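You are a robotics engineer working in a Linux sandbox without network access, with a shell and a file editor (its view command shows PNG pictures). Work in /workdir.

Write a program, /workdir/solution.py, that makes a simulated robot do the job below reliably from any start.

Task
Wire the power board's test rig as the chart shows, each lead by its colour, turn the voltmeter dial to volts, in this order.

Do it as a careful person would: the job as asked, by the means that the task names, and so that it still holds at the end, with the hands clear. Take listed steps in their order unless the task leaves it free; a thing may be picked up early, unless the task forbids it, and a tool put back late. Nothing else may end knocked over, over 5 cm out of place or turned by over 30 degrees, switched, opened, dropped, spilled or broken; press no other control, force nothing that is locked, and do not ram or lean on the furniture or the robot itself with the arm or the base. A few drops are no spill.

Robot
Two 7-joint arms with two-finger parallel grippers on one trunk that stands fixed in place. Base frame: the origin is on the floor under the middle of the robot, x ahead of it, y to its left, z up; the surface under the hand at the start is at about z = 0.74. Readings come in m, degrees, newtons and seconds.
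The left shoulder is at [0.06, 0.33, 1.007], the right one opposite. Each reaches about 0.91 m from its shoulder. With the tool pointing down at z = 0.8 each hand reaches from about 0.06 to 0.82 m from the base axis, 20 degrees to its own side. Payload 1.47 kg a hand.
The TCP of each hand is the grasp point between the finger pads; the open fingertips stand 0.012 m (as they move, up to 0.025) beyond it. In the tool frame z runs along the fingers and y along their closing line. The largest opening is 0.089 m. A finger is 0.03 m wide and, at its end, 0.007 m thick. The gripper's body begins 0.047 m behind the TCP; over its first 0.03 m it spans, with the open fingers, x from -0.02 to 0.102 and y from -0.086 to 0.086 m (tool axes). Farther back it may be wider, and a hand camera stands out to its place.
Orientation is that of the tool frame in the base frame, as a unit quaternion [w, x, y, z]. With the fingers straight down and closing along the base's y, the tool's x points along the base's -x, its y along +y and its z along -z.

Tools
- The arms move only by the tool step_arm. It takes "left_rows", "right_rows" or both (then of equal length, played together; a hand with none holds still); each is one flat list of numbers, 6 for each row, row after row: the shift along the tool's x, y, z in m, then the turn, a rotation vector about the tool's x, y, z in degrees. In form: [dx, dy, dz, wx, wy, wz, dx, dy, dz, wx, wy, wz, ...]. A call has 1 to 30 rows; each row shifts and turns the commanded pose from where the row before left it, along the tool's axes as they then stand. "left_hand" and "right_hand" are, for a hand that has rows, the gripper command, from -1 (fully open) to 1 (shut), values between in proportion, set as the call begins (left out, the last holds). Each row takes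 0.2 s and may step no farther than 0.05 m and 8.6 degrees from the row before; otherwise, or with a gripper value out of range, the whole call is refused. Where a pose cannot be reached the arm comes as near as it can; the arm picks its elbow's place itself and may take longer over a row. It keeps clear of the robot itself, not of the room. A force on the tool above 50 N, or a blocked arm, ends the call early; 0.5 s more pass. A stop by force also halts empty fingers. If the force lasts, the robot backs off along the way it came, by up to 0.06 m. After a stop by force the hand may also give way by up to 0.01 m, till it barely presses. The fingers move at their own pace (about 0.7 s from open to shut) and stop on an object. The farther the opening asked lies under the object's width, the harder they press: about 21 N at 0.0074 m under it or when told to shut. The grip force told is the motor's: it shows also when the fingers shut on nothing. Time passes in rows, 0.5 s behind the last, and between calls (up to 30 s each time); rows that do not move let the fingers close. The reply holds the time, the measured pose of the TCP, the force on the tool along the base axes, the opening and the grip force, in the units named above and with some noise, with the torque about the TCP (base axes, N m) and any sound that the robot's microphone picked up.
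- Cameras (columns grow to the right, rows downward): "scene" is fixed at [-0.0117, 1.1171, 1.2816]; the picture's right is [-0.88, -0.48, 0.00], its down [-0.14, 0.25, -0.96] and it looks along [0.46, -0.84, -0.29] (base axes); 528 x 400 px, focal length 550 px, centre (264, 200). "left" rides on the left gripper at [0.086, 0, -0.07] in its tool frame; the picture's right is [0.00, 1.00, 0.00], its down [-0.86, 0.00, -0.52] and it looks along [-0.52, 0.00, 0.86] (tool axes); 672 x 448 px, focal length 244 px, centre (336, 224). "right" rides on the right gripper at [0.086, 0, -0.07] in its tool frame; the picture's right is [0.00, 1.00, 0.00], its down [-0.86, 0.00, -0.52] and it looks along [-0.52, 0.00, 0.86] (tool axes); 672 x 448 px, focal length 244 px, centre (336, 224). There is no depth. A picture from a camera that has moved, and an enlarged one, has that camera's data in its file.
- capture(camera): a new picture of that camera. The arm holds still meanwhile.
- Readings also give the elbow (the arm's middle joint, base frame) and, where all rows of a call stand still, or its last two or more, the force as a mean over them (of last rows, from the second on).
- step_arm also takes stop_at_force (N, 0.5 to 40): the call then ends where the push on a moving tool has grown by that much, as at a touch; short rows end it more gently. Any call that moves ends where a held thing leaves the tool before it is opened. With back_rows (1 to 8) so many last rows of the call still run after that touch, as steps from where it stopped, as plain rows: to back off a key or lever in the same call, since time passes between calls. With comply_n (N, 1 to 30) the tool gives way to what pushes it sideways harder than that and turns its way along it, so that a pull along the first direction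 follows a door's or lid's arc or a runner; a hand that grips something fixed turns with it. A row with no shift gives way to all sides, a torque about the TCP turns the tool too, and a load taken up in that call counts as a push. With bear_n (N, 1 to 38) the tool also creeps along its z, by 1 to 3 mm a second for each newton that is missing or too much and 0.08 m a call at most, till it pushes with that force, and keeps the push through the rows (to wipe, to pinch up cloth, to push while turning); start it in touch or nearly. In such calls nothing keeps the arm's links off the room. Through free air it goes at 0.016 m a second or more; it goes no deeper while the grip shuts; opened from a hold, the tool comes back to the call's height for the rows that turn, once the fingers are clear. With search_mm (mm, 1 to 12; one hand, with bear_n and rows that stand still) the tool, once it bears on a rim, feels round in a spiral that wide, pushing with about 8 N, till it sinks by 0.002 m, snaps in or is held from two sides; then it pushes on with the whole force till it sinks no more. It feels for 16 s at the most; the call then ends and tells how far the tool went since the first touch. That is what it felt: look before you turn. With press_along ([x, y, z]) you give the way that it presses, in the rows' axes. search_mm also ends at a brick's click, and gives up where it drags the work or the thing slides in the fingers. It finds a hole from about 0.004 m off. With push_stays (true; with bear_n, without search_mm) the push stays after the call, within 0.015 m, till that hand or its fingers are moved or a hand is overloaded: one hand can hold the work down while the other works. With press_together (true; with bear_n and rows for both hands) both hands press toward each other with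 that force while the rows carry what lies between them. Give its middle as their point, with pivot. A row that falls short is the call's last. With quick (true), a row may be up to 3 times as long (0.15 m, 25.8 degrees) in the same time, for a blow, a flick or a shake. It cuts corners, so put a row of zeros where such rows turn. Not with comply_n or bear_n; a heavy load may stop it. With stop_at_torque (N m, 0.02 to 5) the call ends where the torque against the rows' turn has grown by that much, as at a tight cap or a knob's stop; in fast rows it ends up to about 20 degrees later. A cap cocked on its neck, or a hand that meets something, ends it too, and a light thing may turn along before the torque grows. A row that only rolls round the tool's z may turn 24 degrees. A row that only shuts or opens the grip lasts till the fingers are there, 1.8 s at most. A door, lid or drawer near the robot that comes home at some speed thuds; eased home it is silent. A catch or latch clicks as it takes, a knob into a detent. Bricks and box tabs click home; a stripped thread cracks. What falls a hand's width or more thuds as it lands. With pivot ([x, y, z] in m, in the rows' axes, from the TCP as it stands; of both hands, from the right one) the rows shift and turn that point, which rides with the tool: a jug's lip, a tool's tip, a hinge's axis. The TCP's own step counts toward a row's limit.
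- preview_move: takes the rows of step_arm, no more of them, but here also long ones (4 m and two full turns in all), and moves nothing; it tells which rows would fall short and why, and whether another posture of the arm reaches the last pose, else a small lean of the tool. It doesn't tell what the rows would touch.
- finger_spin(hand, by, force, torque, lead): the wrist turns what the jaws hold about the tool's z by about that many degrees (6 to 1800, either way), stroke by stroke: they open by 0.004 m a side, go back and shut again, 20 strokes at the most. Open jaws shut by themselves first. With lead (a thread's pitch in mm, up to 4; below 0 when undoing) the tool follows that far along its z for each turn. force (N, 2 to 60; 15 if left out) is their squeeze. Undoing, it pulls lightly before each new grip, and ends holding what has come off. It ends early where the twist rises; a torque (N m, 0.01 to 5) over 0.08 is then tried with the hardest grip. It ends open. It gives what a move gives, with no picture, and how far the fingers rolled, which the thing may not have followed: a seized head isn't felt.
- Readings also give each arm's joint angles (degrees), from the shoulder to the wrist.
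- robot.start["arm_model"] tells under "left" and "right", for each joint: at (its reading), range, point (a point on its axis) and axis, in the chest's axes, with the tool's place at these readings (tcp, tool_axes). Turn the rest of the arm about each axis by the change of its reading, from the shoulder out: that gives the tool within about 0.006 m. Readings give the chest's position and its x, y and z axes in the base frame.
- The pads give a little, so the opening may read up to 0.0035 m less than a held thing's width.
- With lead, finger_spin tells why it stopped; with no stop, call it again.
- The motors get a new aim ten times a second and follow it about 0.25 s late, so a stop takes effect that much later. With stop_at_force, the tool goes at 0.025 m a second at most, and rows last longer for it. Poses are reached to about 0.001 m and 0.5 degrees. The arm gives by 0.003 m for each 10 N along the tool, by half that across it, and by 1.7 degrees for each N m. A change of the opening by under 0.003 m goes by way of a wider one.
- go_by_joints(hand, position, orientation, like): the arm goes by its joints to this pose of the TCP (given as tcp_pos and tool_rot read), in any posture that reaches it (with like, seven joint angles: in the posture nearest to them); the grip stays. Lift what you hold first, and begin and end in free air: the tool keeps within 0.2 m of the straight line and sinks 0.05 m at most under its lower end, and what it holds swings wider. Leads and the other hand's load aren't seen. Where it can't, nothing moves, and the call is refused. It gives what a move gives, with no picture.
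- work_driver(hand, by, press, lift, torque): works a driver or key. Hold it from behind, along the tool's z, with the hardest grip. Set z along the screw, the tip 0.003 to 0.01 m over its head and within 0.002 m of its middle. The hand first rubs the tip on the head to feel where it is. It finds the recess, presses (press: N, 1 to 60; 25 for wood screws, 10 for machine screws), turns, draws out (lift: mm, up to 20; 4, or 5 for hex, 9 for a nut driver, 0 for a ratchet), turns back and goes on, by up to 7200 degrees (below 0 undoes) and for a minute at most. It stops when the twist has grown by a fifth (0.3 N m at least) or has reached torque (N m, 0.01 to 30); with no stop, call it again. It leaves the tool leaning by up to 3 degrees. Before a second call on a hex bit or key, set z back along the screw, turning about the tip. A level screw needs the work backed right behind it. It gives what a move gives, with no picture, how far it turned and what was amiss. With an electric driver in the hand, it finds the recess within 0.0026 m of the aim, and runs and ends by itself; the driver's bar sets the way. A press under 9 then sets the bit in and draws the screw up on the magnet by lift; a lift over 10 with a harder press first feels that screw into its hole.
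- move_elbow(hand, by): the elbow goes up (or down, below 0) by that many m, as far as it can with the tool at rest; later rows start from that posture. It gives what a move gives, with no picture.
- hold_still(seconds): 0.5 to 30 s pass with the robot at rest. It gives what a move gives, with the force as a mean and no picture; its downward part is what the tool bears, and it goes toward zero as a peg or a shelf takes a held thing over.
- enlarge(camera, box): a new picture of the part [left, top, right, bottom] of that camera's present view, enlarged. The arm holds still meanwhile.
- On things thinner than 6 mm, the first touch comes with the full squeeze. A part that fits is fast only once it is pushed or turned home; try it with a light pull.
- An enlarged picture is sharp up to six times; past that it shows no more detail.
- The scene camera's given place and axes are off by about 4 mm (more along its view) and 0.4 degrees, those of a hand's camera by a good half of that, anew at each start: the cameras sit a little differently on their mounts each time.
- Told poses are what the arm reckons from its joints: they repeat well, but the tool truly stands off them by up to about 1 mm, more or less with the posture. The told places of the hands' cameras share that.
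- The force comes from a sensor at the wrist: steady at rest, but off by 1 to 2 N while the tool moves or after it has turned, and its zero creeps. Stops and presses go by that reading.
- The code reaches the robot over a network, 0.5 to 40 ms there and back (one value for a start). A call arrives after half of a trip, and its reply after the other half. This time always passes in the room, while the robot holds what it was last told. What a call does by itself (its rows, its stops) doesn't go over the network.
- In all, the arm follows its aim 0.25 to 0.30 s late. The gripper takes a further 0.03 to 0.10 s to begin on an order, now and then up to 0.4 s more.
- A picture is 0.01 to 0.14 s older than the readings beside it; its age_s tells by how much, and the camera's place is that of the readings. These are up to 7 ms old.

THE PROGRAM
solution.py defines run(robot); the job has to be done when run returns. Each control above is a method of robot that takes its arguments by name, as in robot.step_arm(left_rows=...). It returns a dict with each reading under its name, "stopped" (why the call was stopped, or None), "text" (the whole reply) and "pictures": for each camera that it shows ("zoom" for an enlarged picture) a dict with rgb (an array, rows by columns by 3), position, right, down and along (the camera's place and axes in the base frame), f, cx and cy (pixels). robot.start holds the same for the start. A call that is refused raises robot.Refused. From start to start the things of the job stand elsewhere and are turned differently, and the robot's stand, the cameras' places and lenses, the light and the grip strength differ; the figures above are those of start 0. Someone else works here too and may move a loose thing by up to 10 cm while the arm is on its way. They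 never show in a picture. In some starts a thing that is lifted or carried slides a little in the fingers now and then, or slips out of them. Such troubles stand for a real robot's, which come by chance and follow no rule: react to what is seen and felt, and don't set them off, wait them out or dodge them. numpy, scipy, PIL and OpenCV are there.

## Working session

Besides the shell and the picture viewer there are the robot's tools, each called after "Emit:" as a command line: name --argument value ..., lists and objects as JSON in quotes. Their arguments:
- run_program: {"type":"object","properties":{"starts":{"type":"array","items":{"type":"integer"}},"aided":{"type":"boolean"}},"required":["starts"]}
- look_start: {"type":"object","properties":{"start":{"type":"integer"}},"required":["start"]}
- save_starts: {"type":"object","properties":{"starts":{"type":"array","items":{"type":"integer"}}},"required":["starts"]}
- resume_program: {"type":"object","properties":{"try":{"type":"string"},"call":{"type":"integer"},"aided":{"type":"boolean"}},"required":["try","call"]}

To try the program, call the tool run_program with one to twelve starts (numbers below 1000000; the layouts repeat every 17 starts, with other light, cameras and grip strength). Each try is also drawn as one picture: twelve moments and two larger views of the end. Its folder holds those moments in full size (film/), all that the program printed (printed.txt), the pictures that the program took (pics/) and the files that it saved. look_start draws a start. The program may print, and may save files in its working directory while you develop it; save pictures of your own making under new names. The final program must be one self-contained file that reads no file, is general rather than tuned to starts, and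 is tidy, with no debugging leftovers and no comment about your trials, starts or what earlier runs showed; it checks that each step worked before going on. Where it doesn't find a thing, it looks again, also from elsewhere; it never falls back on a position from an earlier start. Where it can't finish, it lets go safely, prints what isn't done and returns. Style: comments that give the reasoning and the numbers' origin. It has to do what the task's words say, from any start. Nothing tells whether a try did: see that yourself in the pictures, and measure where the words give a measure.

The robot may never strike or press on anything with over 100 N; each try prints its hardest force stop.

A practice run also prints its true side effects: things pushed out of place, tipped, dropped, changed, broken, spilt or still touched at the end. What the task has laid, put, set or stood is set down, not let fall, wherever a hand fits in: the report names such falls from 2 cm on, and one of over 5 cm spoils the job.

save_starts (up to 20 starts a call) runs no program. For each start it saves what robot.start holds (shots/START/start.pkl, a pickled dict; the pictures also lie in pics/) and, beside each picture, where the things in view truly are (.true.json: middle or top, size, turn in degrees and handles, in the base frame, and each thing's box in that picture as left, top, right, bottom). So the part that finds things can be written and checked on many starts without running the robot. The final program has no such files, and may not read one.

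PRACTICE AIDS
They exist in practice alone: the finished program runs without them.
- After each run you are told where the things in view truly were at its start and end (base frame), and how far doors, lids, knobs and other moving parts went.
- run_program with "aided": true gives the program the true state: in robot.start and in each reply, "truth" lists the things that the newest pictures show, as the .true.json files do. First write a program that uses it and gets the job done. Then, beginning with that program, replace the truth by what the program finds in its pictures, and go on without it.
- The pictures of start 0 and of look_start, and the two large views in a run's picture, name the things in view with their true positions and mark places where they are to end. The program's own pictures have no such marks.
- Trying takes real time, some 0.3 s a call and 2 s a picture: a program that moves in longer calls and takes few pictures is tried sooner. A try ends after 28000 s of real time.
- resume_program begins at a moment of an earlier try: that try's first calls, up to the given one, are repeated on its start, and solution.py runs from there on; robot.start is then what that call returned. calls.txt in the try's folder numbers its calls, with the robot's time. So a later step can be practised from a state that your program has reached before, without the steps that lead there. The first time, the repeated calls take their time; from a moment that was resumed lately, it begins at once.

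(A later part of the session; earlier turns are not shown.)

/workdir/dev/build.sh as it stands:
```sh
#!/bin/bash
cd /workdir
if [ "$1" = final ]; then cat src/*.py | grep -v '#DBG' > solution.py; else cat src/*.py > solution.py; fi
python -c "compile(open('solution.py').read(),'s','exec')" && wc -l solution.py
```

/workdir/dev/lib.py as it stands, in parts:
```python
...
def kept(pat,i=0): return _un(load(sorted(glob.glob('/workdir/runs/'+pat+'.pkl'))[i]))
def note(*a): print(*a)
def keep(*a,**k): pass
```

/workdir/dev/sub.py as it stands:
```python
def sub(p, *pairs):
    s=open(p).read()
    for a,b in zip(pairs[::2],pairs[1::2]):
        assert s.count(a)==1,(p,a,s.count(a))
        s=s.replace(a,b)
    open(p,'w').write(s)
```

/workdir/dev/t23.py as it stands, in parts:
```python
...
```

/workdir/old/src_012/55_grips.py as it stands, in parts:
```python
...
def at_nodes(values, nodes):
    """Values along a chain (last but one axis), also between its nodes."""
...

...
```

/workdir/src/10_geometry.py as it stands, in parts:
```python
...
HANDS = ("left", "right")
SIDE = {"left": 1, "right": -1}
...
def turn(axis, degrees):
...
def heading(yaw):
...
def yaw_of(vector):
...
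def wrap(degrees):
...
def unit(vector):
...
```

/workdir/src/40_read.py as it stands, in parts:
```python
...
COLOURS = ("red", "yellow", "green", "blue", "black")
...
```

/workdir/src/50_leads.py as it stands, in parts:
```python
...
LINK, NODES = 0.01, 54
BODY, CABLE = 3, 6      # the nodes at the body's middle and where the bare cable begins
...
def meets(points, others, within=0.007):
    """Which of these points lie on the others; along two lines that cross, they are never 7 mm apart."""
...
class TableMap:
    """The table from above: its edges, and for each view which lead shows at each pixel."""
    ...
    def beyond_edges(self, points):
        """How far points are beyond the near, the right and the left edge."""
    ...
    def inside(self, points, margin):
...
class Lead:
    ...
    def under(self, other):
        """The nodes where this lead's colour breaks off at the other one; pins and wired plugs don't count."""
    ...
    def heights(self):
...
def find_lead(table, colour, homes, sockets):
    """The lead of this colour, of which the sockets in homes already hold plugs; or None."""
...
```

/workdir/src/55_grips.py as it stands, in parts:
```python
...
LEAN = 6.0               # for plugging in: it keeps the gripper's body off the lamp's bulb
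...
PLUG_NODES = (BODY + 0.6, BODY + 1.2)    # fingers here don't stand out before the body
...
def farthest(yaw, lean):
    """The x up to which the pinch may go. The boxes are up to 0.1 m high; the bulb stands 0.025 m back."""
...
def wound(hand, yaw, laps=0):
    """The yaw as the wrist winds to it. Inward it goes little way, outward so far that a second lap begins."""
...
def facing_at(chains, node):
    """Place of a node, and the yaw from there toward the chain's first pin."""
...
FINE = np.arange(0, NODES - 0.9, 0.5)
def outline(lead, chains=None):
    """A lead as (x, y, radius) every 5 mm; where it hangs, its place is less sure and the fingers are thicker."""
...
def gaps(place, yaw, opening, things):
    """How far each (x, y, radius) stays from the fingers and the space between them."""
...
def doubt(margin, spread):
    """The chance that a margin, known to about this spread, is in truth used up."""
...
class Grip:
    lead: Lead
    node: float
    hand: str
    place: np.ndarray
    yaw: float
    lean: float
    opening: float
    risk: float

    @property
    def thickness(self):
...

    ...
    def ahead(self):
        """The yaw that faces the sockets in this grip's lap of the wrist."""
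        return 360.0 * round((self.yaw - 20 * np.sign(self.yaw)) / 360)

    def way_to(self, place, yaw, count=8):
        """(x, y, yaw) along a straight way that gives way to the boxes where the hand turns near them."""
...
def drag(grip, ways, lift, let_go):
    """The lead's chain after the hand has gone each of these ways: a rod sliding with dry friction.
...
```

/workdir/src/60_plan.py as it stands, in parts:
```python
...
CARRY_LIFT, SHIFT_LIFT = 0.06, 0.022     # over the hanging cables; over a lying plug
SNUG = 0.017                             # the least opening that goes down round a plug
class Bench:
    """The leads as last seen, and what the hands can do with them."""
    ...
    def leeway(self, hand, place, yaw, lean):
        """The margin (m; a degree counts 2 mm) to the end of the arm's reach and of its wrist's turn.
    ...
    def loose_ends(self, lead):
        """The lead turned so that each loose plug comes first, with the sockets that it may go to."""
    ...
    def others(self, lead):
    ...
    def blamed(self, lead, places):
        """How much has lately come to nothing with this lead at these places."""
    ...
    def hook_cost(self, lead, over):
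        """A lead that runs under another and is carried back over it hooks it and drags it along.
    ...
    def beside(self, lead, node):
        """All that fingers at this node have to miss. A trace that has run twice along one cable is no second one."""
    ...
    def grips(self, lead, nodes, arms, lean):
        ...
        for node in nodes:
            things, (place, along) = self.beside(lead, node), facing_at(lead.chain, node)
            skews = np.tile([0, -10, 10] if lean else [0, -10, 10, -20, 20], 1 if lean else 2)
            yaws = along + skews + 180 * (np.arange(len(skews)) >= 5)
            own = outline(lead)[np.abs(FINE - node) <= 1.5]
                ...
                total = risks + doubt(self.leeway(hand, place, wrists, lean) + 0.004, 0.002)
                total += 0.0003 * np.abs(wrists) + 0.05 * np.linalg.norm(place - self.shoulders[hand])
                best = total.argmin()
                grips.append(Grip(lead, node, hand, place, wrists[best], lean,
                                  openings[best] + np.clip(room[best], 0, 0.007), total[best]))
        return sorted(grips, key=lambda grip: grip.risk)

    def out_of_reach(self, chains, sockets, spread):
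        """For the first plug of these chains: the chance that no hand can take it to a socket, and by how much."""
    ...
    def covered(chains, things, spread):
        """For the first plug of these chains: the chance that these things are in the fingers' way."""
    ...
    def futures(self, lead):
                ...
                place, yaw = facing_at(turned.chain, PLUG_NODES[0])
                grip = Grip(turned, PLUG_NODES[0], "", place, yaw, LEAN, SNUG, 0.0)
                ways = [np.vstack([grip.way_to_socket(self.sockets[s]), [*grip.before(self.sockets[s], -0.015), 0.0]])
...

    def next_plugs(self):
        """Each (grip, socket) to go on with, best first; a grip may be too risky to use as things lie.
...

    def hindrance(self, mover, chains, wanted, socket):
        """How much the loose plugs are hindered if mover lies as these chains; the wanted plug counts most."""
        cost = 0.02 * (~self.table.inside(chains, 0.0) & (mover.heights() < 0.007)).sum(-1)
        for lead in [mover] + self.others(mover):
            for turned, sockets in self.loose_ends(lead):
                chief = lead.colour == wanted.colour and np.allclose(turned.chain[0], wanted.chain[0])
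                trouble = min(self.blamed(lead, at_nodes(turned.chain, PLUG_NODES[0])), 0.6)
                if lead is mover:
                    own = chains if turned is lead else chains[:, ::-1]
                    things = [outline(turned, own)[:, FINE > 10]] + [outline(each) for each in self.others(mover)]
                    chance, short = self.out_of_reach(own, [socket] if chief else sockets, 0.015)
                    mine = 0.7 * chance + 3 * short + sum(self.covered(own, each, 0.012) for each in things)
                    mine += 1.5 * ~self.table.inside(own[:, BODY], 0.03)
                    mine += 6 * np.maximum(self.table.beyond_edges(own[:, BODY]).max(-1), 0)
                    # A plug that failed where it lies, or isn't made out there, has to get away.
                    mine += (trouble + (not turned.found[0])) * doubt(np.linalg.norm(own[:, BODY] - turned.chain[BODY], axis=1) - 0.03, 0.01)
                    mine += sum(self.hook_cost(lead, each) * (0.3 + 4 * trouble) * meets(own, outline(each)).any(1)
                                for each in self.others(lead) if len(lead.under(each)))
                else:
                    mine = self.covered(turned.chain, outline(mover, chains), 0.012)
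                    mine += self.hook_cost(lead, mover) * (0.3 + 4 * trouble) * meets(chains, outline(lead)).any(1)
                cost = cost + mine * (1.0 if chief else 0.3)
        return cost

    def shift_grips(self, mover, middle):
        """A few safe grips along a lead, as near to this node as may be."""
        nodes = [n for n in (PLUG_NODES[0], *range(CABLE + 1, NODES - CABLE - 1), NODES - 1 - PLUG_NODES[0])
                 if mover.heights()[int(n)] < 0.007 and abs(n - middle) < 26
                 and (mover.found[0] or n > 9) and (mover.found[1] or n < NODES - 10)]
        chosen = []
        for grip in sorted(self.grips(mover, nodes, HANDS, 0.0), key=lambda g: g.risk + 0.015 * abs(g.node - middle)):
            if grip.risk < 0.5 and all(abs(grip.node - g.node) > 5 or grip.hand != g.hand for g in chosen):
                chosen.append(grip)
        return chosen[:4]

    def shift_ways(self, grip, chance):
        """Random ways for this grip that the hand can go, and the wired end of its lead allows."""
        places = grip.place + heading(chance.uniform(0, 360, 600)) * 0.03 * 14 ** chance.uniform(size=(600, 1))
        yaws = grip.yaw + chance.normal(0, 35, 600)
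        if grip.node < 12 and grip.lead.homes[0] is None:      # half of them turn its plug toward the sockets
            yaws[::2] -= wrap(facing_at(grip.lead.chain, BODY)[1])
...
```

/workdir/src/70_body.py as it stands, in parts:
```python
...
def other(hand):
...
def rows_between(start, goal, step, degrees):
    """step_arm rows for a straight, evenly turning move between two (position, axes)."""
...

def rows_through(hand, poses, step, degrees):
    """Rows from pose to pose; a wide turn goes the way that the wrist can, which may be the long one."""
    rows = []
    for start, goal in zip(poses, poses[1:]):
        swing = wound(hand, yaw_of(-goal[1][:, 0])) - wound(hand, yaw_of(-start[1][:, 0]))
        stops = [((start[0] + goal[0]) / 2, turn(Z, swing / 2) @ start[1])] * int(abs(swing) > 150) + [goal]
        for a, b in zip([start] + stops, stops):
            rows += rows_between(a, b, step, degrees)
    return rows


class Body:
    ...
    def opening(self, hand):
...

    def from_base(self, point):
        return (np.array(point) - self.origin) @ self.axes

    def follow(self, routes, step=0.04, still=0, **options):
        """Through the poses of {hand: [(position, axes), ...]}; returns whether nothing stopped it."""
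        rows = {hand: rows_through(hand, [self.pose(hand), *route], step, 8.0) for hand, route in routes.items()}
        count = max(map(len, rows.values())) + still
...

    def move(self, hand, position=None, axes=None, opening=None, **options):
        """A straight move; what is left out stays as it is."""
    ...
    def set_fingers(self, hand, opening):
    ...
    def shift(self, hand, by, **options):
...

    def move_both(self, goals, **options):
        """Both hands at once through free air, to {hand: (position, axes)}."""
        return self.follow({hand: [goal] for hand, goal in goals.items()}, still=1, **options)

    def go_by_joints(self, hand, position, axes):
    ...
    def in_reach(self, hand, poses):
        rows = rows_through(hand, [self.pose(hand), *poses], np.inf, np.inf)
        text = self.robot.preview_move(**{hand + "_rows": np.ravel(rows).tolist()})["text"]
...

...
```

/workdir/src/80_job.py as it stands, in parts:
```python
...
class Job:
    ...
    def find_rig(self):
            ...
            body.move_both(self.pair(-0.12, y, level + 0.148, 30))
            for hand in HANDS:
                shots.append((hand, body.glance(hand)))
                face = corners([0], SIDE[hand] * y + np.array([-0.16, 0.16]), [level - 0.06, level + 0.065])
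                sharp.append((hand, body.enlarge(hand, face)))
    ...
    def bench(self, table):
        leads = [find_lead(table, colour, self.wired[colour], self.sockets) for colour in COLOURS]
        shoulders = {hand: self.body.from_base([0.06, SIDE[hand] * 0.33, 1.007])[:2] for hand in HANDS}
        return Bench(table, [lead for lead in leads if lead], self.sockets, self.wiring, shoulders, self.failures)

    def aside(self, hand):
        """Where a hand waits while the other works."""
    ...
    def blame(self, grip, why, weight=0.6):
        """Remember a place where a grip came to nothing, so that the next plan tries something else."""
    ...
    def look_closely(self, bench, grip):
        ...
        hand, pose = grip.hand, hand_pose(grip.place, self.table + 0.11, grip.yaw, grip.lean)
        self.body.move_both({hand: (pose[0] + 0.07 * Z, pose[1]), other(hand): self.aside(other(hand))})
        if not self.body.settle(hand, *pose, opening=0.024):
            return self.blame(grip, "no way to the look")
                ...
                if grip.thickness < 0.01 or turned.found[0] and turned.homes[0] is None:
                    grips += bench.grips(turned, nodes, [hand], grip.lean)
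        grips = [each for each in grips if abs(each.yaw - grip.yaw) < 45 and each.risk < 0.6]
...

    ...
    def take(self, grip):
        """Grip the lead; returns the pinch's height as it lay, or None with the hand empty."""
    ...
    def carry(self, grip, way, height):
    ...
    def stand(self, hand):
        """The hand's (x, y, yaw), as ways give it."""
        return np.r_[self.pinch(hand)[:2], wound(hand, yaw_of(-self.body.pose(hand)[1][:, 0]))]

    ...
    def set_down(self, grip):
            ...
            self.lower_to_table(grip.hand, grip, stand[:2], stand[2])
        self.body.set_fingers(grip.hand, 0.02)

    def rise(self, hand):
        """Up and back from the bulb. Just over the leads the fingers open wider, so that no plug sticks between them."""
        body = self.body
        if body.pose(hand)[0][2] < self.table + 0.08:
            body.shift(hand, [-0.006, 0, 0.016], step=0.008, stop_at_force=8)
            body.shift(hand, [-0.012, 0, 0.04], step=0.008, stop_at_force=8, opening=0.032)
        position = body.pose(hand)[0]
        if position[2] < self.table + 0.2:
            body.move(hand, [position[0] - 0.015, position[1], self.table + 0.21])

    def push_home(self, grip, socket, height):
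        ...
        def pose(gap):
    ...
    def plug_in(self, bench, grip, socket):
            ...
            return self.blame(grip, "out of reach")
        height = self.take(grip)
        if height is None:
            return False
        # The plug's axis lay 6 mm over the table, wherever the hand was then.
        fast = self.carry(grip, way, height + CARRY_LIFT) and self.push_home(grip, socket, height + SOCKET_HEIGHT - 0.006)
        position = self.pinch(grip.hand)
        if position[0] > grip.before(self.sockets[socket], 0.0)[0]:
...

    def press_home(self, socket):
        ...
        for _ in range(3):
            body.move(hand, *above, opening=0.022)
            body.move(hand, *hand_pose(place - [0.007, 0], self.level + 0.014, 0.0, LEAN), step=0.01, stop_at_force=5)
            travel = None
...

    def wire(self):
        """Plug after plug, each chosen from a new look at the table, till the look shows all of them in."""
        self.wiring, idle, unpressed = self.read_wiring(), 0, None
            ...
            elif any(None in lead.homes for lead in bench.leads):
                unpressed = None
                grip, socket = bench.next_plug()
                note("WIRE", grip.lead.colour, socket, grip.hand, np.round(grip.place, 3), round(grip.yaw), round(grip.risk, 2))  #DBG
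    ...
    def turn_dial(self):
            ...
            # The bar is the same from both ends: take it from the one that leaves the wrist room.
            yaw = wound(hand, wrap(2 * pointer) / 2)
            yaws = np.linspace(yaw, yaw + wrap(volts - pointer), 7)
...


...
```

```bash
cd /workdir; grep -h "^  shifts" runs/01[2456]_*/log.txt | sed -E "s/^  shifts \[\(([^)]*)\).*/\1/" | awk -F, '{printf "%s ", $5}'; echo; export OMP_NUM_THREADS=1; python dev/seq.py 016_start26 27 66 0.5
```

```text
                                                                   -0.56  -3.15  -2.58  0.05  0.06  0.05  0.05  -0.03  0.06  0.02  -0.12  0.04  0.04  0.04  -0.79  -0.79  -0.69  -0.71  -0.83  -0.96  -1.04  0.04  0.04  0.04  0.04  0.04  0.04  0.04  0.04  0.04  0.05  0.05  0.05  0.06   0.05                                      -0.45  -2.94  -0.55  -0.85  -0.87  -0.6  -0.61  -0.57  -0.69  -1.62  -0.53  -0.64  -0.57  -0.34  -0.68  -0.72  -0.72  -2.04 
```

View /tmp/a.png

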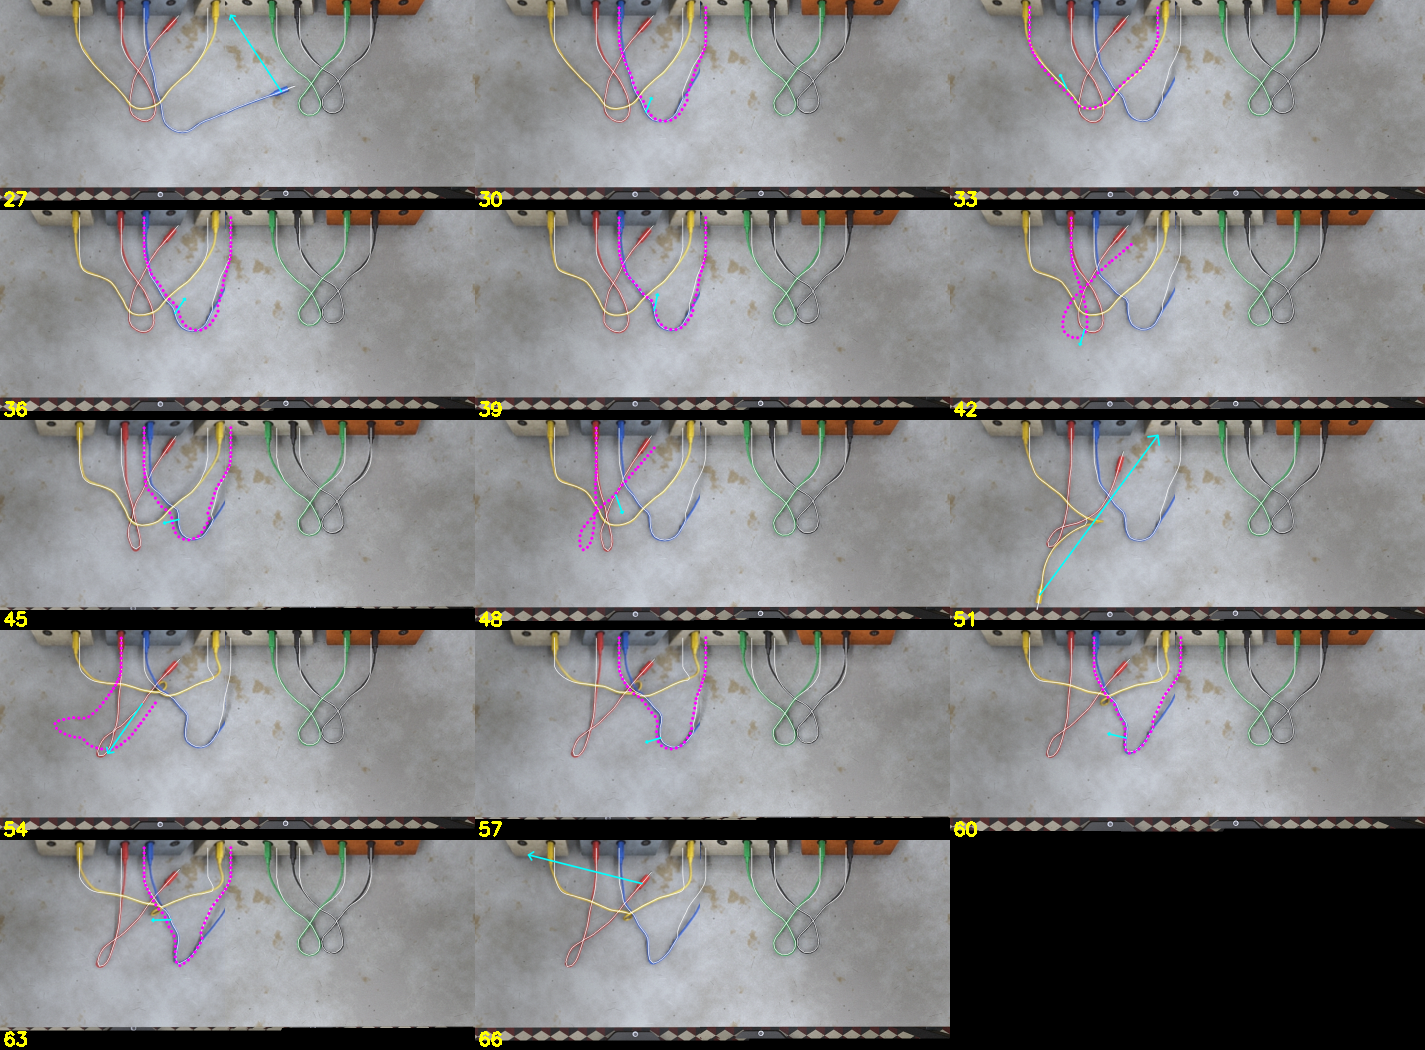

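```bash
cd /workdir; export OMP_NUM_THREADS=1; cat > /tmp/e.py <<'E'
exec(open('dev/sub.py').read())
sub('src/55_grips.py',
'''    hand: str
    place''','''    hand: str
    laps: int
    place''',
'''        return 360.0 * round((self.yaw - 20 * np.sign(self.yaw)) / 360)''','''        return wound(self.hand, 0.0, self.laps)''')
s=open('src/60_plan.py').read()
s=s[:s.index('    def hindrance(')]+'''    def hindrance(self, mover, chains, wanted, socket):
        """How much the wanted plug, and how much the other loose ones, are hindered if mover lies as these chains."""
        costs = np.zeros((2, len(chains)))
        for lead in [mover] + self.others(mover):
            for turned, sockets in self.loose_ends(lead):
                chief = lead.colour == wanted.colour and np.allclose(turned.chain[0], wanted.chain[0])
                trouble = min(self.blamed(lead, at_nodes(turned.chain, PLUG_NODES[0])), 0.6)
                if lead is mover:
                    own = chains if turned is lead else chains[:, ::-1]
                    things = [outline(turned, own)[:, FINE > 10]] + [outline(each) for each in self.others(mover)]
                    chance, short = self.out_of_reach(own, [socket] if chief else sockets, 0.015)
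                    cost = 0.7 * chance + 3 * short + sum(self.covered(own, each, 0.012) for each in things)
                    cost += 1.5 * ~self.table.inside(own[:, BODY], 0.03)
                    cost += 6 * np.maximum(self.table.beyond_edges(own[:, BODY]).max(-1), 0)
                    # A plug that failed where it lies, or isn't made out there, has to get away.
                    stays = doubt(np.linalg.norm(own[:, BODY] - turned.chain[BODY], axis=1) - 0.03, 0.01)
                    cost += (trouble + (not turned.found[0])) * stays
                    cost += sum(self.hook_cost(lead, each) * (0.3 + 4 * trouble) * meets(own, outline(each)).any(1)
                                for each in self.others(lead) if len(lead.under(each)))
                else:
                    cost = self.covered(turned.chain, outline(mover, chains), 0.012)
                    cost += self.hook_cost(lead, mover) * (0.3 + 4 * trouble) * meets(chains, outline(lead)).any(1)
                costs[int(not chief)] += cost
        return costs

    def shift_grips(self, mover, middle, count):
        """So many safe grips along a lead, as near to this node as may be."""
        nodes = [n for n in (PLUG_NODES[0], *range(CABLE + 1, NODES - CABLE - 1), NODES - 1 - PLUG_NODES[0])
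                 if mover.heights()[int(n)] < 0.007 and (mover.found[0] or n > 9) and (mover.found[1] or n < NODES - 10)]
        grips, chosen = self.grips(mover, nodes, [(hand, 0) for hand in HANDS], 0.0), []
        for grip in sorted(grips, key=lambda each: each.risk + 0.015 * abs(each.node - middle)):
            if grip.risk < 0.5 and all(abs(grip.node - each.node) > 3 for each in chosen):
                chosen.append(grip)
        return chosen[:count]

    def shift_ways(self, grip, chance):
        """Random ways for this grip that the hand can go, and the wired end of its lead allows."""
        places = grip.place + heading(chance.uniform(0, 360, 600)) * 0.03 * 14 ** chance.uniform(size=(600, 1))
        yaws = grip.yaw + chance.normal(0, 35, 600)
        if grip.node < 12 and grip.lead.homes[0] is None:      # half of them turn its plug toward the sockets
            yaws[::2] -= wrap(facing_at(grip.lead.chain, BODY)[1])
        fit = (self.leeway(grip.hand, places, yaws, 0.0) > 0.005) & self.table.inside(places, 0.04)
        fit &= places[:, 0] < np.minimum(farthest(yaws, 0.0), -0.06)
        for home, links in zip(grip.lead.homes, (grip.node, NODES - 1 - grip.node)):
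            if home is not None:
                fit &= np.linalg.norm(places - self.sockets[home, :2] + [0.06, 0], axis=1) < 0.85 * (links - 7) * LINK
        return np.array([grip.way_to(place, yaw, 5) for place, yaw in zip(places[fit][:70], yaws[fit])])

    def side_effects(self, grip, ways, chains):
        """The cost of each way for its length, for cable left over the edge and for what it does to other leads."""
        ends = ways[:, -1]
        track, swept = np.linspace(grip.place, ends[:, :2], 40), np.linspace(grip.lead.chain, chains, 16)[3:]
        cost = 0.5 * np.linalg.norm(ends[:, :2] - grip.place, axis=1) + 0.0005 * np.abs(ends[:, 2] - grip.yaw)
        cost += 0.02 * ((~self.table.inside(chains, 0.0)).sum(1) - (~self.table.inside(grip.lead.chain, 0.0)).sum())
        for each in self.others(grip.lead):
            cost += 0.15 * doubt(gaps(ends[:, :2], ends[:, 2], grip.opening, outline(each)).min(1), 0.004)
            if len(grip.lead.under(each)):      # carried over it, it hooks it
                cost += (0.4 + self.hook_cost(grip.lead, each)) * meets(track, outline(each), 0.01).any(0)
            if any(home is not None for home in each.homes):      # it slips under where the other hangs
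                cost += 0.3 * meets(swept, each.chain[each.heights() > 0.012], 0.012).any((0, 2))
        return cost

    def shifts(self, wanted, socket, chance):
        """(cost, grip, way) of moves that help this plug to its socket: of its lead, or of one that is in its way."""
        options = []
        for mover in [wanted] + self.others(wanted):
            room = gaps(*facing_at(wanted.chain, PLUG_NODES[0]), SNUG, outline(mover))
            if mover is wanted:
                middle = 0
            elif room.min() < 0.004:
                middle = FINE[room.argmin()]
            elif len(wanted.under(mover)):
                middle = np.linalg.norm(mover.chain - wanted.chain[wanted.under(mover)[0]], axis=1).argmin()
            else:
                continue
            now = self.hindrance(mover, mover.chain[None], wanted, socket)
            for grip in self.shift_grips(mover, middle, 6 if mover is wanted else 3):
                ways = self.shift_ways(grip, chance)
                if not len(ways):
                    continue
                chains = drag(grip, ways, SHIFT_LIFT, True)
                chief, rest = self.hindrance(mover, chains, wanted, socket) - now
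                costs = chief + 0.3 * rest + self.side_effects(grip, ways, chains) + grip.risk
                costs += 0.004 * abs(grip.node - middle)     # the farther the grip, the less sure the forecast
                best = np.where(chief < -0.25, costs, np.inf).argmin()
                if chief[best] < -0.25:
                    options.append((costs[best], grip, ways[best]))
                    grip.foreseen = chains[best]  #DBG
        note("  shifts", wanted.colour, [(g.lead.colour, g.node, g.hand[0], round(float(g.risk), 2), round(float(v), 2)) for v, g, *_ in sorted(options, key=lambda c: c[0])[:5]])  #DBG
        return options
'''
open('src/60_plan.py','w').write(s)
sub('src/60_plan.py',
'grips.append(Grip(lead, node, hand, place, wrists[best], lean,','grips.append(Grip(lead, node, hand, laps, place, wrists[best], lean,',
'Grip(turned, PLUG_NODES[0], "", place, yaw, LEAN, SNUG, 0.0)','Grip(turned, PLUG_NODES[0], HANDS[0], 0, place, yaw, LEAN, SNUG, 0.0)',
'''                total += 0.0003 * np.abs(wrists) + 0.05 * np.linalg.norm(place - self.shoulders[hand])
''','''                # A grip for shifting is best where the wrist can still turn both ways.
                total += 0.0003 * np.abs(SIDE[hand] * wrists - (0 if lean else 70))
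                total += 0.05 * np.linalg.norm(place - self.shoulders[hand])
''')

sub('src/70_body.py',
'''def rows_through(hand, poses, step, degrees):
    """Rows from pose to pose; a wide turn goes the way that the wrist can, which may be the long one."""
    rows = []
    for start, goal in zip(poses, poses[1:]):
        swing = wound(hand, yaw_of(-goal[1][:, 0])) - wound(hand, yaw_of(-start[1][:, 0]))
        stops = [((start[0] + goal[0]) / 2, turn(Z, swing / 2) @ start[1])] * int(abs(swing) > 150) + [goal]
        for a, b in zip([start] + stops, stops):
            rows += rows_between(a, b, step, degrees)
    return rows
''','''def rows_through(poses, step, degrees):
    return [row for start, goal in zip(poses, poses[1:]) for row in rows_between(start, goal, step, degrees)]
''',
'rows_through(hand, [self.pose(hand), *route], step, 8.0)','rows_through([self.pose(hand), *route], step, 8.0)',
'rows_through(hand, [self.pose(hand), *poses], np.inf, np.inf)','rows_through([self.pose(hand), *poses], np.inf, np.inf)',
'''    def from_base(self, point):
        return (np.array(point) - self.origin) @ self.axes
''','''    def force(self, hand):
        return np.array(self.readings[hand + "_contact_force"]) @ self.axes

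    def from_base(self, point):
        return (np.array(point) - self.origin) @ self.axes

    def shoulder(self, hand):
        return self.from_base([0.06, SIDE[hand] * 0.33, 1.007])

    def yaw(self, hand):
        """The hand's yaw, in the lap that the last joint shows: at -178 degrees the hand faces along its arm."""
        position, axes = self.pose(hand)
        rough = yaw_of(position - self.shoulder(hand)) + SIDE[hand] * (self.readings[hand + "_joint angles"][6] + 178)
        return rough + wrap(yaw_of(-axes[:, 0]) - rough)
''',
'''    def move_both(self, goals, **options):
        """Both hands at once through free air, to {hand: (position, axes)}."""
        return self.follow({hand: [goal] for hand, goal in goals.items()}, still=1, **options)
''','''    def move_both(self, goals, **yaws):
        """Both hands at once through free air, to {hand: (position, axes)}.

        Each wrist winds to the yaw given for its hand, else to 0, also where that is the long way round."""
        routes = {}
        for hand, (position, axes) in goals.items():
            start, swing = self.pose(hand)[0], yaws.get(hand, 0.0) - self.yaw(hand)
            routes[hand] = [(position + to_go * (start - position), turn(Z, -to_go * swing) @ axes)
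                            for to_go in np.linspace(1, 0, 2 + int(abs(swing) / 90))[1:]]
        return self.follow(routes, still=1)
''')

sub('src/80_job.py',
'self.body.from_base([0.06, SIDE[hand] * 0.33, 1.007])[:2]','self.body.shoulder(hand)[:2]',
'''        self.body.move_both({hand: (pose[0] + 0.07 * Z, pose[1]), other(hand): self.aside(other(hand))})
''','''        self.body.move_both({hand: (pose[0] + 0.07 * Z, pose[1]), other(hand): self.aside(other(hand))}, **{hand: grip.yaw})
''',
'grips += bench.grips(turned, nodes, [hand], grip.lean)','grips += bench.grips(turned, nodes, [(hand, grip.laps)], grip.lean)',
'''wound(hand, yaw_of(-self.body.pose(hand)[1][:, 0]))]''','''self.body.yaw(hand)]''',
'''        self.body.set_fingers(grip.hand, 0.02)

    def rise(self, hand):
        """Up and back from the bulb. Just over the leads the fingers open wider, so that no plug sticks between them."""
        body = self.body
        if body.pose(hand)[0][2] < self.table + 0.08:
            body.shift(hand, [-0.006, 0, 0.016], step=0.008, stop_at_force=8)
            body.shift(hand, [-0.012, 0, 0.04], step=0.008, stop_at_force=8, opening=0.032)
        position = body.pose(hand)[0]
        if position[2] < self.table + 0.2:
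            body.move(hand, [position[0] - 0.015, position[1], self.table + 0.21])
''','''        self.body.set_fingers(grip.hand, grip.thickness + 0.009)

    def rise(self, hand):
        """Up, and back from the bulb, to where no loop of cable reaches.

        A cable that leans on a finger rides up with it and locks there once it is taut. So at a pull the
        hand gives way, toward the sockets if the sensor is in doubt; the steeper cable then slips off."""
        body, low = self.body, self.body.pose(hand)[0][2]
        if low > self.table + 0.27:
            return
        for x, z in ((-0.03, low + 0.016), (-0.045, low + 0.056), (-0.06, self.table + 0.3)):
            for _ in range(6):
                position = body.pose(hand)[0]
                if body.move(hand, [min(position[0], x), position[1], z], step=0.01, stop_at_force=3):
                    break
                note("  PULL", np.round(body.force(hand), 1))  #DBG
                position = body.pose(hand)[0] + 0.025 * unit(body.force(hand) * [1, 1, 0] + X)
                position[0] = min(position[0], farthest(body.yaw(hand), 0.0))
                body.move(hand, position, step=0.01, stop_at_force=5)
            if 0.016 < body.opening(hand) < 0.028:      # just over the leads, so that no plug sticks between them
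                body.set_fingers(hand, 0.032)
''',
'''        height = self.take(grip)
        if height is None:
            return False
        # The plug's axis''','''        height = self.take(grip)
        if height is None:
            return False
        if grip.pinned:     # a cable over the pin would be lifted and carried along
            self.carry(grip, grip.way_to(grip.place - 0.035 * heading(grip.yaw), grip.yaw, 1), height + 0.003)
        # The plug's axis''',
'''            body.move(hand, *above, opening=0.022)
''','''            body.move(hand, *above, opening=0.022, step=0.02, stop_at_force=5)
''',
'''    def wire(self):
''','''    def next_step(self, bench):
        """Wire the best plug that is free or well worth freeing; returns whether the step worked."""
        choices, shifts = bench.next_plugs(), []
        for grip, socket in choices:
            note("WIRE", grip.lead.colour, socket, grip.hand, np.round(grip.place, 3), round(grip.yaw), round(grip.risk, 2))  #DBG
            if grip.risk < 0.5:
                keep("wire", lead=grip.lead, socket=socket)  #DBG
                return self.plug_in(bench, grip, socket)
            shifts = sorted(shifts + bench.shifts(grip.lead, socket, self.chance), key=lambda shift: shift[0])
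            if shifts and shifts[0][0] < -0.2:
                break
        if not shifts:
            return self.blame(choices[0][0], "nothing frees it")
        _, g, w = shifts[0]; note("SHIFT", g.lead.colour, g.node, g.hand, np.round(g.place * 1000), round(g.yaw), np.round(w[-1] * [1000, 1000, 1]), round(_, 2))  #DBG
        keep("shift", lead=g.lead, node=g.node, place=g.place, yaw=g.yaw, way=w, foreseen=g.foreseen)  #DBG
        return self.shift_lead(bench, *shifts[0][1:])

    def wire(self):
''',
'yaw = wound(hand, wrap(2 * pointer) / 2)','yaw = wrap(2 * pointer) / 2')
s=open('src/80_job.py').read()
a=s.index('                unpressed = None\n                grip, socket'); b=s.index('            for hand in HANDS:\n                self.rise(hand)\n            idle')
s=s[:a]+'                unpressed, worked = None, self.next_step(bench)\n'+s[b:]
open('src/80_job.py','w').write(s)
sub('src/55_grips.py','''    opening: float
    risk: float
''','''    opening: float
    risk: float = 0.0
    pinned: bool = False     # whether something lies over the plug's front or close to it
''')
sub('src/60_plan.py','LEAN, SNUG, 0.0)','LEAN, SNUG)',
'''openings[best] + np.clip(room[best], 0, 0.007), total[best]))''','''openings[best] + np.clip(room[best], 0, 0.007), total[best], pinned))''',
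'''            things, (place, along) = self.beside(lead, node), facing_at(lead.chain, node)
''','''            things, (place, along) = self.beside(lead, node), facing_at(lead.chain, node)
            pinned = meets(lead.chain[:2], things, 0.013).any()
''')
s=open('dev/t23.py').read()
s=s[:s.index("    t1=time")]+'''    t1=time.process_time(); ch=b.next_plugs(); t2=time.process_time(); sf=[]
    for g,s in ch:
        print('  ',g.lead.colour,s,g.hand,g.laps,round(g.yaw),round(g.risk,2),g.pinned)
        if g.risk<.5: break
        sf=sorted(sf+b.shifts(g.lead,s,np.random.default_rng(0)),key=lambda x:x[0])
        if sf and sf[0][0]<-.2: break
    if sf: c,g,w=sf[0]; print('  SHIFT',round(c,2),g.lead.colour,g.node,g.hand,g.place.round(3),round(g.yaw),w[-1].round(3),g.foreseen[3].round(3))
    print('  time',round(t1-t0,1),round(t2-t1,1),round(time.process_time()-t2,1))
'''
open('dev/t23.py','w').write(s)
E
python /tmp/e.py; sh dev/build.sh; python dev/t23.py 016_start28:15 016_start28:24 016_start28:30 016_start28:73 016_start26:30 016_start26:45 016_start26:57 016_start33:24 016_start33:51 016_start33:57 2>&1 | cut -c1-220
```

```text
1698 solution.py
== 016_start28:15 [('red', 'green', [38, 39, 40]), ('yellow', 'red', [11, 12, 45]), ('green', 'red', [22, 23, 24, 25, 26])]
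  plan [('blue', 6, 0.03, 1.87), ('yellow', 5, 0.05, 1.9), ('blue', 3, 0.03, 1.91), ('black', 9, 0.03, 2.34)]
   blue 6 right 0 14 0.03 True
  time 3.2 0.3 0.0
== 016_start28:24 [('red', 'green', [40, 41, 42, 43, 44]), ('red', 'blue', [31]), ('yellow', 'red', [11, 47, 48, 49]), ('green', 'red', [25, 26, 27, 28, 29, 30]), ('green', 'blue', [17, 38])]
  plan [('green', 10, 2.04, 2.63), ('yellow', 5, 1.05, 3.35), ('red', 2, 5.05, 3.82)]
   green 10 right 0 -48 2.04 True
  shifts green [('red', 19, 'l', 0.03, -0.88), ('green', 34, 'l', 0.3, 0.64)]
  SHIFT -0.88 red 19 left [-0.083  0.252] 86 [-0.142  0.322 -3.559] [-0.015  0.344]
  time 2.7 0.1 1.8
== 016_start28:30 [('yellow', 'red', [18])]
  plan [('green', 10, 2.05, 1.78), ('yellow', 5, 1.12, 1.84), ('red', 2, 0.03, 1.92)]
   green 10 right 0 -66 2.05 True
  shifts green []
   yellow 5 left 0 -120 1.12 False
  shifts yellow [('yellow', 3.6, 'l', 0.03, -0.48), ('yellow', 26, 'l', 0.05, 0.19), ('yellow', 30, 'l', 0.03, 0.3)]
  SHIFT -0.48 yellow 3.6 left [-0.105  0.28 ] 50 [-0.21   0.142  3.561] [-0.215  0.142]
  time 3.0 0.1 4.0
== 016_start28:73 [('yellow', 'red', [18, 39])]
  plan [('green', 10, 2.32, 2.51), ('blue', 6, 1.04, 2.6), ('black', 9, 0.1, 2.64), ('yellow', 5, 1.12, 2.74)]
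   green 10 right 0 -76 2.32 False
  shifts green []
   blue 6 left 0 39 1.04 False
  shifts blue [('blue', 13, 'l', 0.04, -0.68), ('blue', 17, 'l', 0.04, -0.65), ('blue', 21, 'l', 0.04, -0.65), ('blue', 27, 'r', 0.04, -0.16), ('blue', 36, 'l', 0.04, -0.14)]
  SHIFT -0.68 blue 13 left [-0.117  0.16 ] 10 [-0.16   0.209 -2.844] [-0.058  0.215]
  time 2.9 0.1 2.7
== 016_start26:30 [('red', 'yellow', [23, 32, 33]), ('red', 'blue', [43, 44]), ('blue', 'yellow', [20]), ('black', 'green', [15, 16])]
  plan [('red', 0, 1.04, 1.26)]
   red 0 left 0 -41 1.04 False
  shifts red [('red', 17, 'l', 0.07, 0.62)]
  SHIFT 0.62 red 17 left [-0.141  0.186] -13 [ -0.204   0.121 -17.52 ] [-0.059  0.109]
  time 2.6 0.0 3.2
== 016_start26:45 [('red', 'yellow', [21, 22, 33, 34]), ('red', 'blue', [42, 43, 44]), ('yellow', 'blue', [33, 34]), ('blue', 'yellow', [19, 20]), ('black', 'green', [15, 16])]
  plan [('red', 0, 1.04, 1.26)]
   red 0 left 0 -35 1.04 False
  shifts red [('red', 14, 'l', 0.46, 0.52)]
  SHIFT 0.52 red 14 left [-0.118  0.169] 151 [-1.49000e-01  1.44000e-01  1.44688e+02] [-0.044  0.107]
  time 2.3 0.0 4.1
== 016_start26:57 [('red', 'yellow', [11, 12, 43, 44]), ('red', 'blue', [46]), ('yellow', 'red', [19, 24]), ('yellow', 'blue', [29, 30, 31]), ('blue', 'yellow', [13, 14, 15]), ('black', 'green', [15, 16])]
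  plan [('red', 0, 1.04, 1.27)]
   red 0 left 0 -42 1.04 False
  shifts red [('red', 14, 'l', 0.05, -0.09), ('red', 24, 'l', 0.05, 0.23)]
  SHIFT -0.09 red 14 left [-0.133  0.179] 136 [-0.185  0.263 76.175] [-0.163  0.142]
  time 2.8 0.0 3.9
== 016_start33:24 [('yellow', 'red', [25, 30, 31]), ('blue', 'green', [30, 31]), ('blue', 'black', [37]), ('black', 'green', [18, 19, 31, 32]), ('black', 'blue', [23, 24, 25, 26, 27])]
  plan [('red', 2, 0.11, 1.48), ('blue', 3, 1.1, 1.97), ('black', 9, 0.03, 2.76)]
   red 2 left 1 282 0.11 False
  time 2.9 0.1 0.0
== 016_start33:51 [('yellow', 'blue', [42, 43, 44]), ('green', 'blue', [14, 15, 16]), ('green', 'black', [10, 14, 15, 16]), ('blue', 'green', [28, 31, 32]), ('blue', 'black', [28, 31]), ('black', 'green', [14, 33, 34, 35
  plan [('black', 9, 1.03, 1.28), ('red', 2, 0.08, 1.33)]
   black 9 right 0 -84 1.03 False
  shifts black [('black', 15, 'l', 0.04, -0.38), ('black', 11, 'r', 0.03, -0.24), ('green', 30, 'r', 0.04, 0.2), ('black', 34, 'r', 0.03, 0.23), ('green', 26, 'r', 0.03, 0.33)]
  SHIFT -0.38 black 15 left [-0.129 -0.076] 73 [-0.109 -0.114 71.438] [-0.136 -0.232]
  time 2.7 0.1 3.7
== 016_start33:57 [('yellow', 'blue', [26, 27, 38, 39, 42, 43]), ('green', 'blue', [10, 11]), ('green', 'black', [10, 11]), ('blue', 'green', [33, 34, 35]), ('blue', 'black', [29, 30, 33]), ('black', 'green', [12, 13, 34
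  plan [('red', 2, 0.08, 0.48), ('black', 9, 0.67, 1.02)]
   red 2 left 1 216 0.08 False
  time 2.5 0.1 0.0
```

```bash
cd /workdir; export OMP_NUM_THREADS=1; cat > dev/t24.py <<'E'
# t24.py run:k colour : grips along a lead
exec(open('dev/lib.py').read())
WIR=dict(red=(2,0),yellow=(1,5),green=(8,10),blue=(3,6),black=(9,11))
def mk(a):
    run,k=a.split(':'); K=kept(f'{run}/k{int(k):03d}_survey'); R=kept(f'{run}/k*_rig'); t=TableMap(K['views'],K['table'])
    leads=[find_lead(t,c,K['wired'][c],R['sockets']) for c in COLOURS]
    sh={h:((np.array([0.06,SIDE[h]*.33,1.007])-R['origin'])@R['axes'])[:2] for h in HANDS}
    return Bench(t,[l for l in leads if l],R['sockets'],WIR,sh,K['failures'])
b=mk(sys.argv[1]); l=[l for l in b.leads if l.colour==sys.argv[2]][0]; l=b.loose_ends(l)[0][0]
for n in range(7,47):
    g=b.grips(l,[n],[(h,0) for h in HANDS],0.0)[0]
    print(n,g.place.round(3),round(g.yaw),'risk',round(g.risk,2),'far',farthest(g.yaw,0).round(3),'room',gaps(g.place,np.array(g.yaw),g.opening,b.beside(l,n)).min().round(4),'h',l.heights()[n].round(3),l.shows[n].round(2))
E
python dev/t24.py 016_start28:30 green; python dev/t24.py 016_start26:30 red
```

```text
7 [-0.043 -0.092] -71 risk 2.03 far -0.069 room -0.0111 h 0.002 0.95
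8 [-0.047 -0.082] -68 risk 2.02 far -0.07 room -0.0052 h 0.002 0.95
9 [-0.052 -0.071] -69 risk 2.03 far -0.07 room -0.0086 h 0.002 0.96
10 [-0.055 -0.061] -74 risk 2.03 far -0.069 room -0.0114 h 0.002 0.95
11 [-0.057 -0.05 ] -78 risk 2.03 far -0.069 room -0.0122 h 0.002 0.93
12 [-0.06  -0.039] -79 risk 2.03 far -0.069 room -0.0136 h 0.002 0.96
13 [-0.062 -0.028] -79 risk 2.03 far -0.069 room -0.0126 h 0.002 0.96
14 [-0.064 -0.016] -78 risk 2.03 far -0.069 room -0.0127 h 0.002 0.96
15 [-0.066 -0.006] -76 risk 2.03 far -0.069 room -0.0182 h 0.002 0.96
16 [-0.069  0.005] -82 risk 1.03 far -0.068 room -0.0163 h 0.002 0.91
17 [-0.069  0.017] -94 risk 2.04 far -0.068 room -0.0097 h 0.002 0.32
18 [-0.067  0.026] 77 risk 2.02 far -0.069 room -0.004 h 0.002 0.7
19 [-0.064  0.037] 71 risk 1.1 far -0.069 room 0.0019 h 0.002 0.89
20 [-0.059  0.047] 66 risk 1.03 far -0.071 room 0.0105 h 0.002 0.86
21 [-0.054  0.057] 56 risk 1.04 far -0.072 room 0.0221 h 0.002 0.88
22 [-0.046  0.065] 34 risk 1.04 far -0.067 room 0.0381 h 0.002 0.95
23 [-0.035  0.067] 9 risk 1.05 far -0.05 room 0.0364 h 0.002 0.93
24 [-0.024  0.066] -12 risk 1.05 far -0.053 room 0.0346 h 0.002 0.95
25 [-0.014  0.062] -24 risk 1.05 far -0.062 room 0.0335 h 0.002 0.92
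26 [-0.005  0.057] -20 risk 1.05 far -0.059 room 0.034 h 0.002 0.88
27 [-0.013  0.062] -28 risk 1.05 far -0.064 room 0.0337 h 0.002 0.91
28 [-0.024  0.066] -18 risk 1.05 far -0.057 room 0.0347 h 0.002 0.95
29 [-0.035  0.068] 0 risk 1.05 far -0.042 room 0.0361 h 0.002 0.91
30 [-0.045  0.065] 24 risk 1.05 far -0.061 room 0.0363 h 0.002 0.86
31 [-0.054  0.057] 48 risk 1.04 far -0.071 room 0.0255 h 0.002 0.86
32 [-0.059  0.047] 62 risk 1.03 far -0.071 room 0.0122 h 0.002 0.88
33 [-0.063  0.037] 68 risk 1.07 far -0.07 room 0.0018 h 0.002 0.9
34 [-0.067  0.026] 75 risk 2.02 far -0.069 room -0.0042 h 0.002 0.82
35 [-0.068  0.017] 83 risk 2.04 far -0.068 room -0.0099 h 0.002 0.32
36 [-0.069  0.006] -87 risk 1.03 far -0.068 room -0.0151 h 0.002 0.77
37 [-0.067 -0.005] -80 risk 2.03 far -0.069 room -0.0184 h 0.002 0.96
38 [-0.065 -0.017] -83 risk 2.03 far -0.068 room -0.0119 h 0.004 0.96
39 [-0.064 -0.029] -88 risk 2.03 far -0.068 room -0.0154 h 0.007 0.93
40 [-0.064 -0.042] -90 risk 2.03 far -0.067 room -0.0139 h 0.011 0.96
41 [-0.064 -0.054] -92 risk 2.03 far -0.067 room -0.0115 h 0.016 0.9
42 [-0.065 -0.067] -91 risk 2.03 far -0.067 room -0.0096 h 0.022 0.96
43 [-0.065 -0.079] -87 risk 2.03 far -0.068 room -0.0064 h 0.028 0.95
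44 [-0.063 -0.09 ] -81 risk 2.03 far -0.069 room -0.0058 h 0.033 0.94
45 [-0.061 -0.1  ] -58 risk 3.03 far -0.072 room -0.0089 h 0.037 0.0
46 [-0.053 -0.103] -8 risk 2.11 far -0.049 room -0.009 h 0.04 0.0
7 [-0.051  0.138] 141 risk 1.89 far -0.111 room -0.0017 h 0.002 0.92
8 [-0.059  0.144] -17 risk 1.18 far -0.057 room -0.0096 h 0.002 0.89
9 [-0.068  0.15 ] -34 risk 2.06 far -0.067 room -0.0125 h 0.002 0.2
10 [-0.077  0.155] -28 risk 2.06 far -0.064 room -0.0178 h 0.002 0.13
11 [-0.086  0.159] -26 risk 1.06 far -0.063 room -0.0149 h 0.002 0.88
12 [-0.095  0.164] -28 risk 1.06 far -0.064 room -0.0097 h 0.002 0.89
13 [-0.104  0.169] -28 risk 1.06 far -0.064 room -0.0093 h 0.002 0.87
14 [-0.113  0.174] -29 risk 1.06 far -0.064 room -0.0124 h 0.002 0.93
15 [-0.122  0.179] 152 risk 1.05 far -0.118 room -0.0089 h 0.002 0.86
16 [-0.131  0.183] 159 risk 1.02 far -0.119 room -0.0034 h 0.002 0.91
17 [-0.141  0.186] -13 risk 0.07 far -0.054 room 0.0024 h 0.002 0.87
18 [-0.151  0.187] -11 risk 0.95 far -0.052 room -0.0022 h 0.002 0.86
19 [-0.161  0.189] -12 risk 1.05 far -0.053 room -0.0083 h 0.002 0.86
20 [-0.171  0.192] -7 risk 2.05 far -0.048 room -0.0141 h 0.002 0.49
21 [-0.181  0.191] 3 risk 2.04 far -0.045 room -0.0162 h 0.002 0.49
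22 [-0.191  0.19 ] 16 risk 1.04 far -0.056 room -0.0109 h 0.002 0.71
23 [-0.2    0.185] 34 risk 1.03 far -0.067 room -0.0071 h 0.002 0.7
24 [-0.207  0.177] 52 risk 0.95 far -0.072 room -0.0024 h 0.002 0.87
25 [-0.212  0.168] 80 risk 0.13 far -0.069 room 0.0016 h 0.002 0.88
26 [-0.213  0.158] 96 risk 0.05 far -0.068 room 0.002 h 0.002 0.86
27 [-0.208  0.149] -54 risk 0.76 far -0.072 room -0.001 h 0.002 0.78
28 [-0.2    0.143] -28 risk 1.04 far -0.064 room -0.006 h 0.002 0.8
29 [-0.19   0.142] -8 risk 1.05 far -0.05 room -0.0105 h 0.002 0.79
30 [-0.179  0.142] 4 risk 2.04 far -0.046 room -0.0166 h 0.002 0.5
31 [-0.169  0.144] 12 risk 1.04 far -0.053 room -0.0078 h 0.002 0.92
32 [-0.16   0.147] 19 risk 0.86 far -0.058 room -0.0015 h 0.002 0.9
33 [-0.15   0.151] 24 risk 0.15 far -0.061 room 0.001 h 0.002 0.94
34 [-0.141  0.155] 26 risk 0.19 far -0.063 room 0.0009 h 0.002 0.94
35 [-0.132  0.16 ] 29 risk 0.73 far -0.065 room -0.0008 h 0.002 0.95
36 [-0.123  0.165] 34 risk 1.04 far -0.067 room -0.006 h 0.002 0.95
37 [-0.115  0.172] 38 risk 1.04 far -0.068 room -0.0111 h 0.002 0.97
38 [-0.108  0.178] 39 risk 1.04 far -0.069 room -0.0122 h 0.004 0.96
39 [-0.1    0.184] 40 risk 1.03 far -0.069 room -0.0048 h 0.007 0.92
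40 [-0.094  0.19 ] 60 risk 0.16 far -0.072 room 0.0041 h 0.011 0.92
41 [-0.087  0.195] 34 risk 0.04 far -0.067 room 0.0056 h 0.016 0.94
42 [-0.08   0.198] 29 risk 0.04 far -0.064 room 0.0113 h 0.022 0.92
43 [-0.074  0.202] 27 risk 0.04 far -0.063 room 0.0145 h 0.028 0.92
44 [-0.067  0.205] 22 risk 0.04 far -0.06 room 0.0159 h 0.033 0.93
45 [-0.06   0.207] 13 risk 0.05 far -0.054 room 0.018 h 0.037 0.93
46 [-0.052  0.208] 6 risk 0.05 far -0.047 room 0.0178 h 0.04 0.96
```

```bash
cd /workdir; cp -r src old/src_018; sh dev/build.sh
```

```text
1698 solution.py
```

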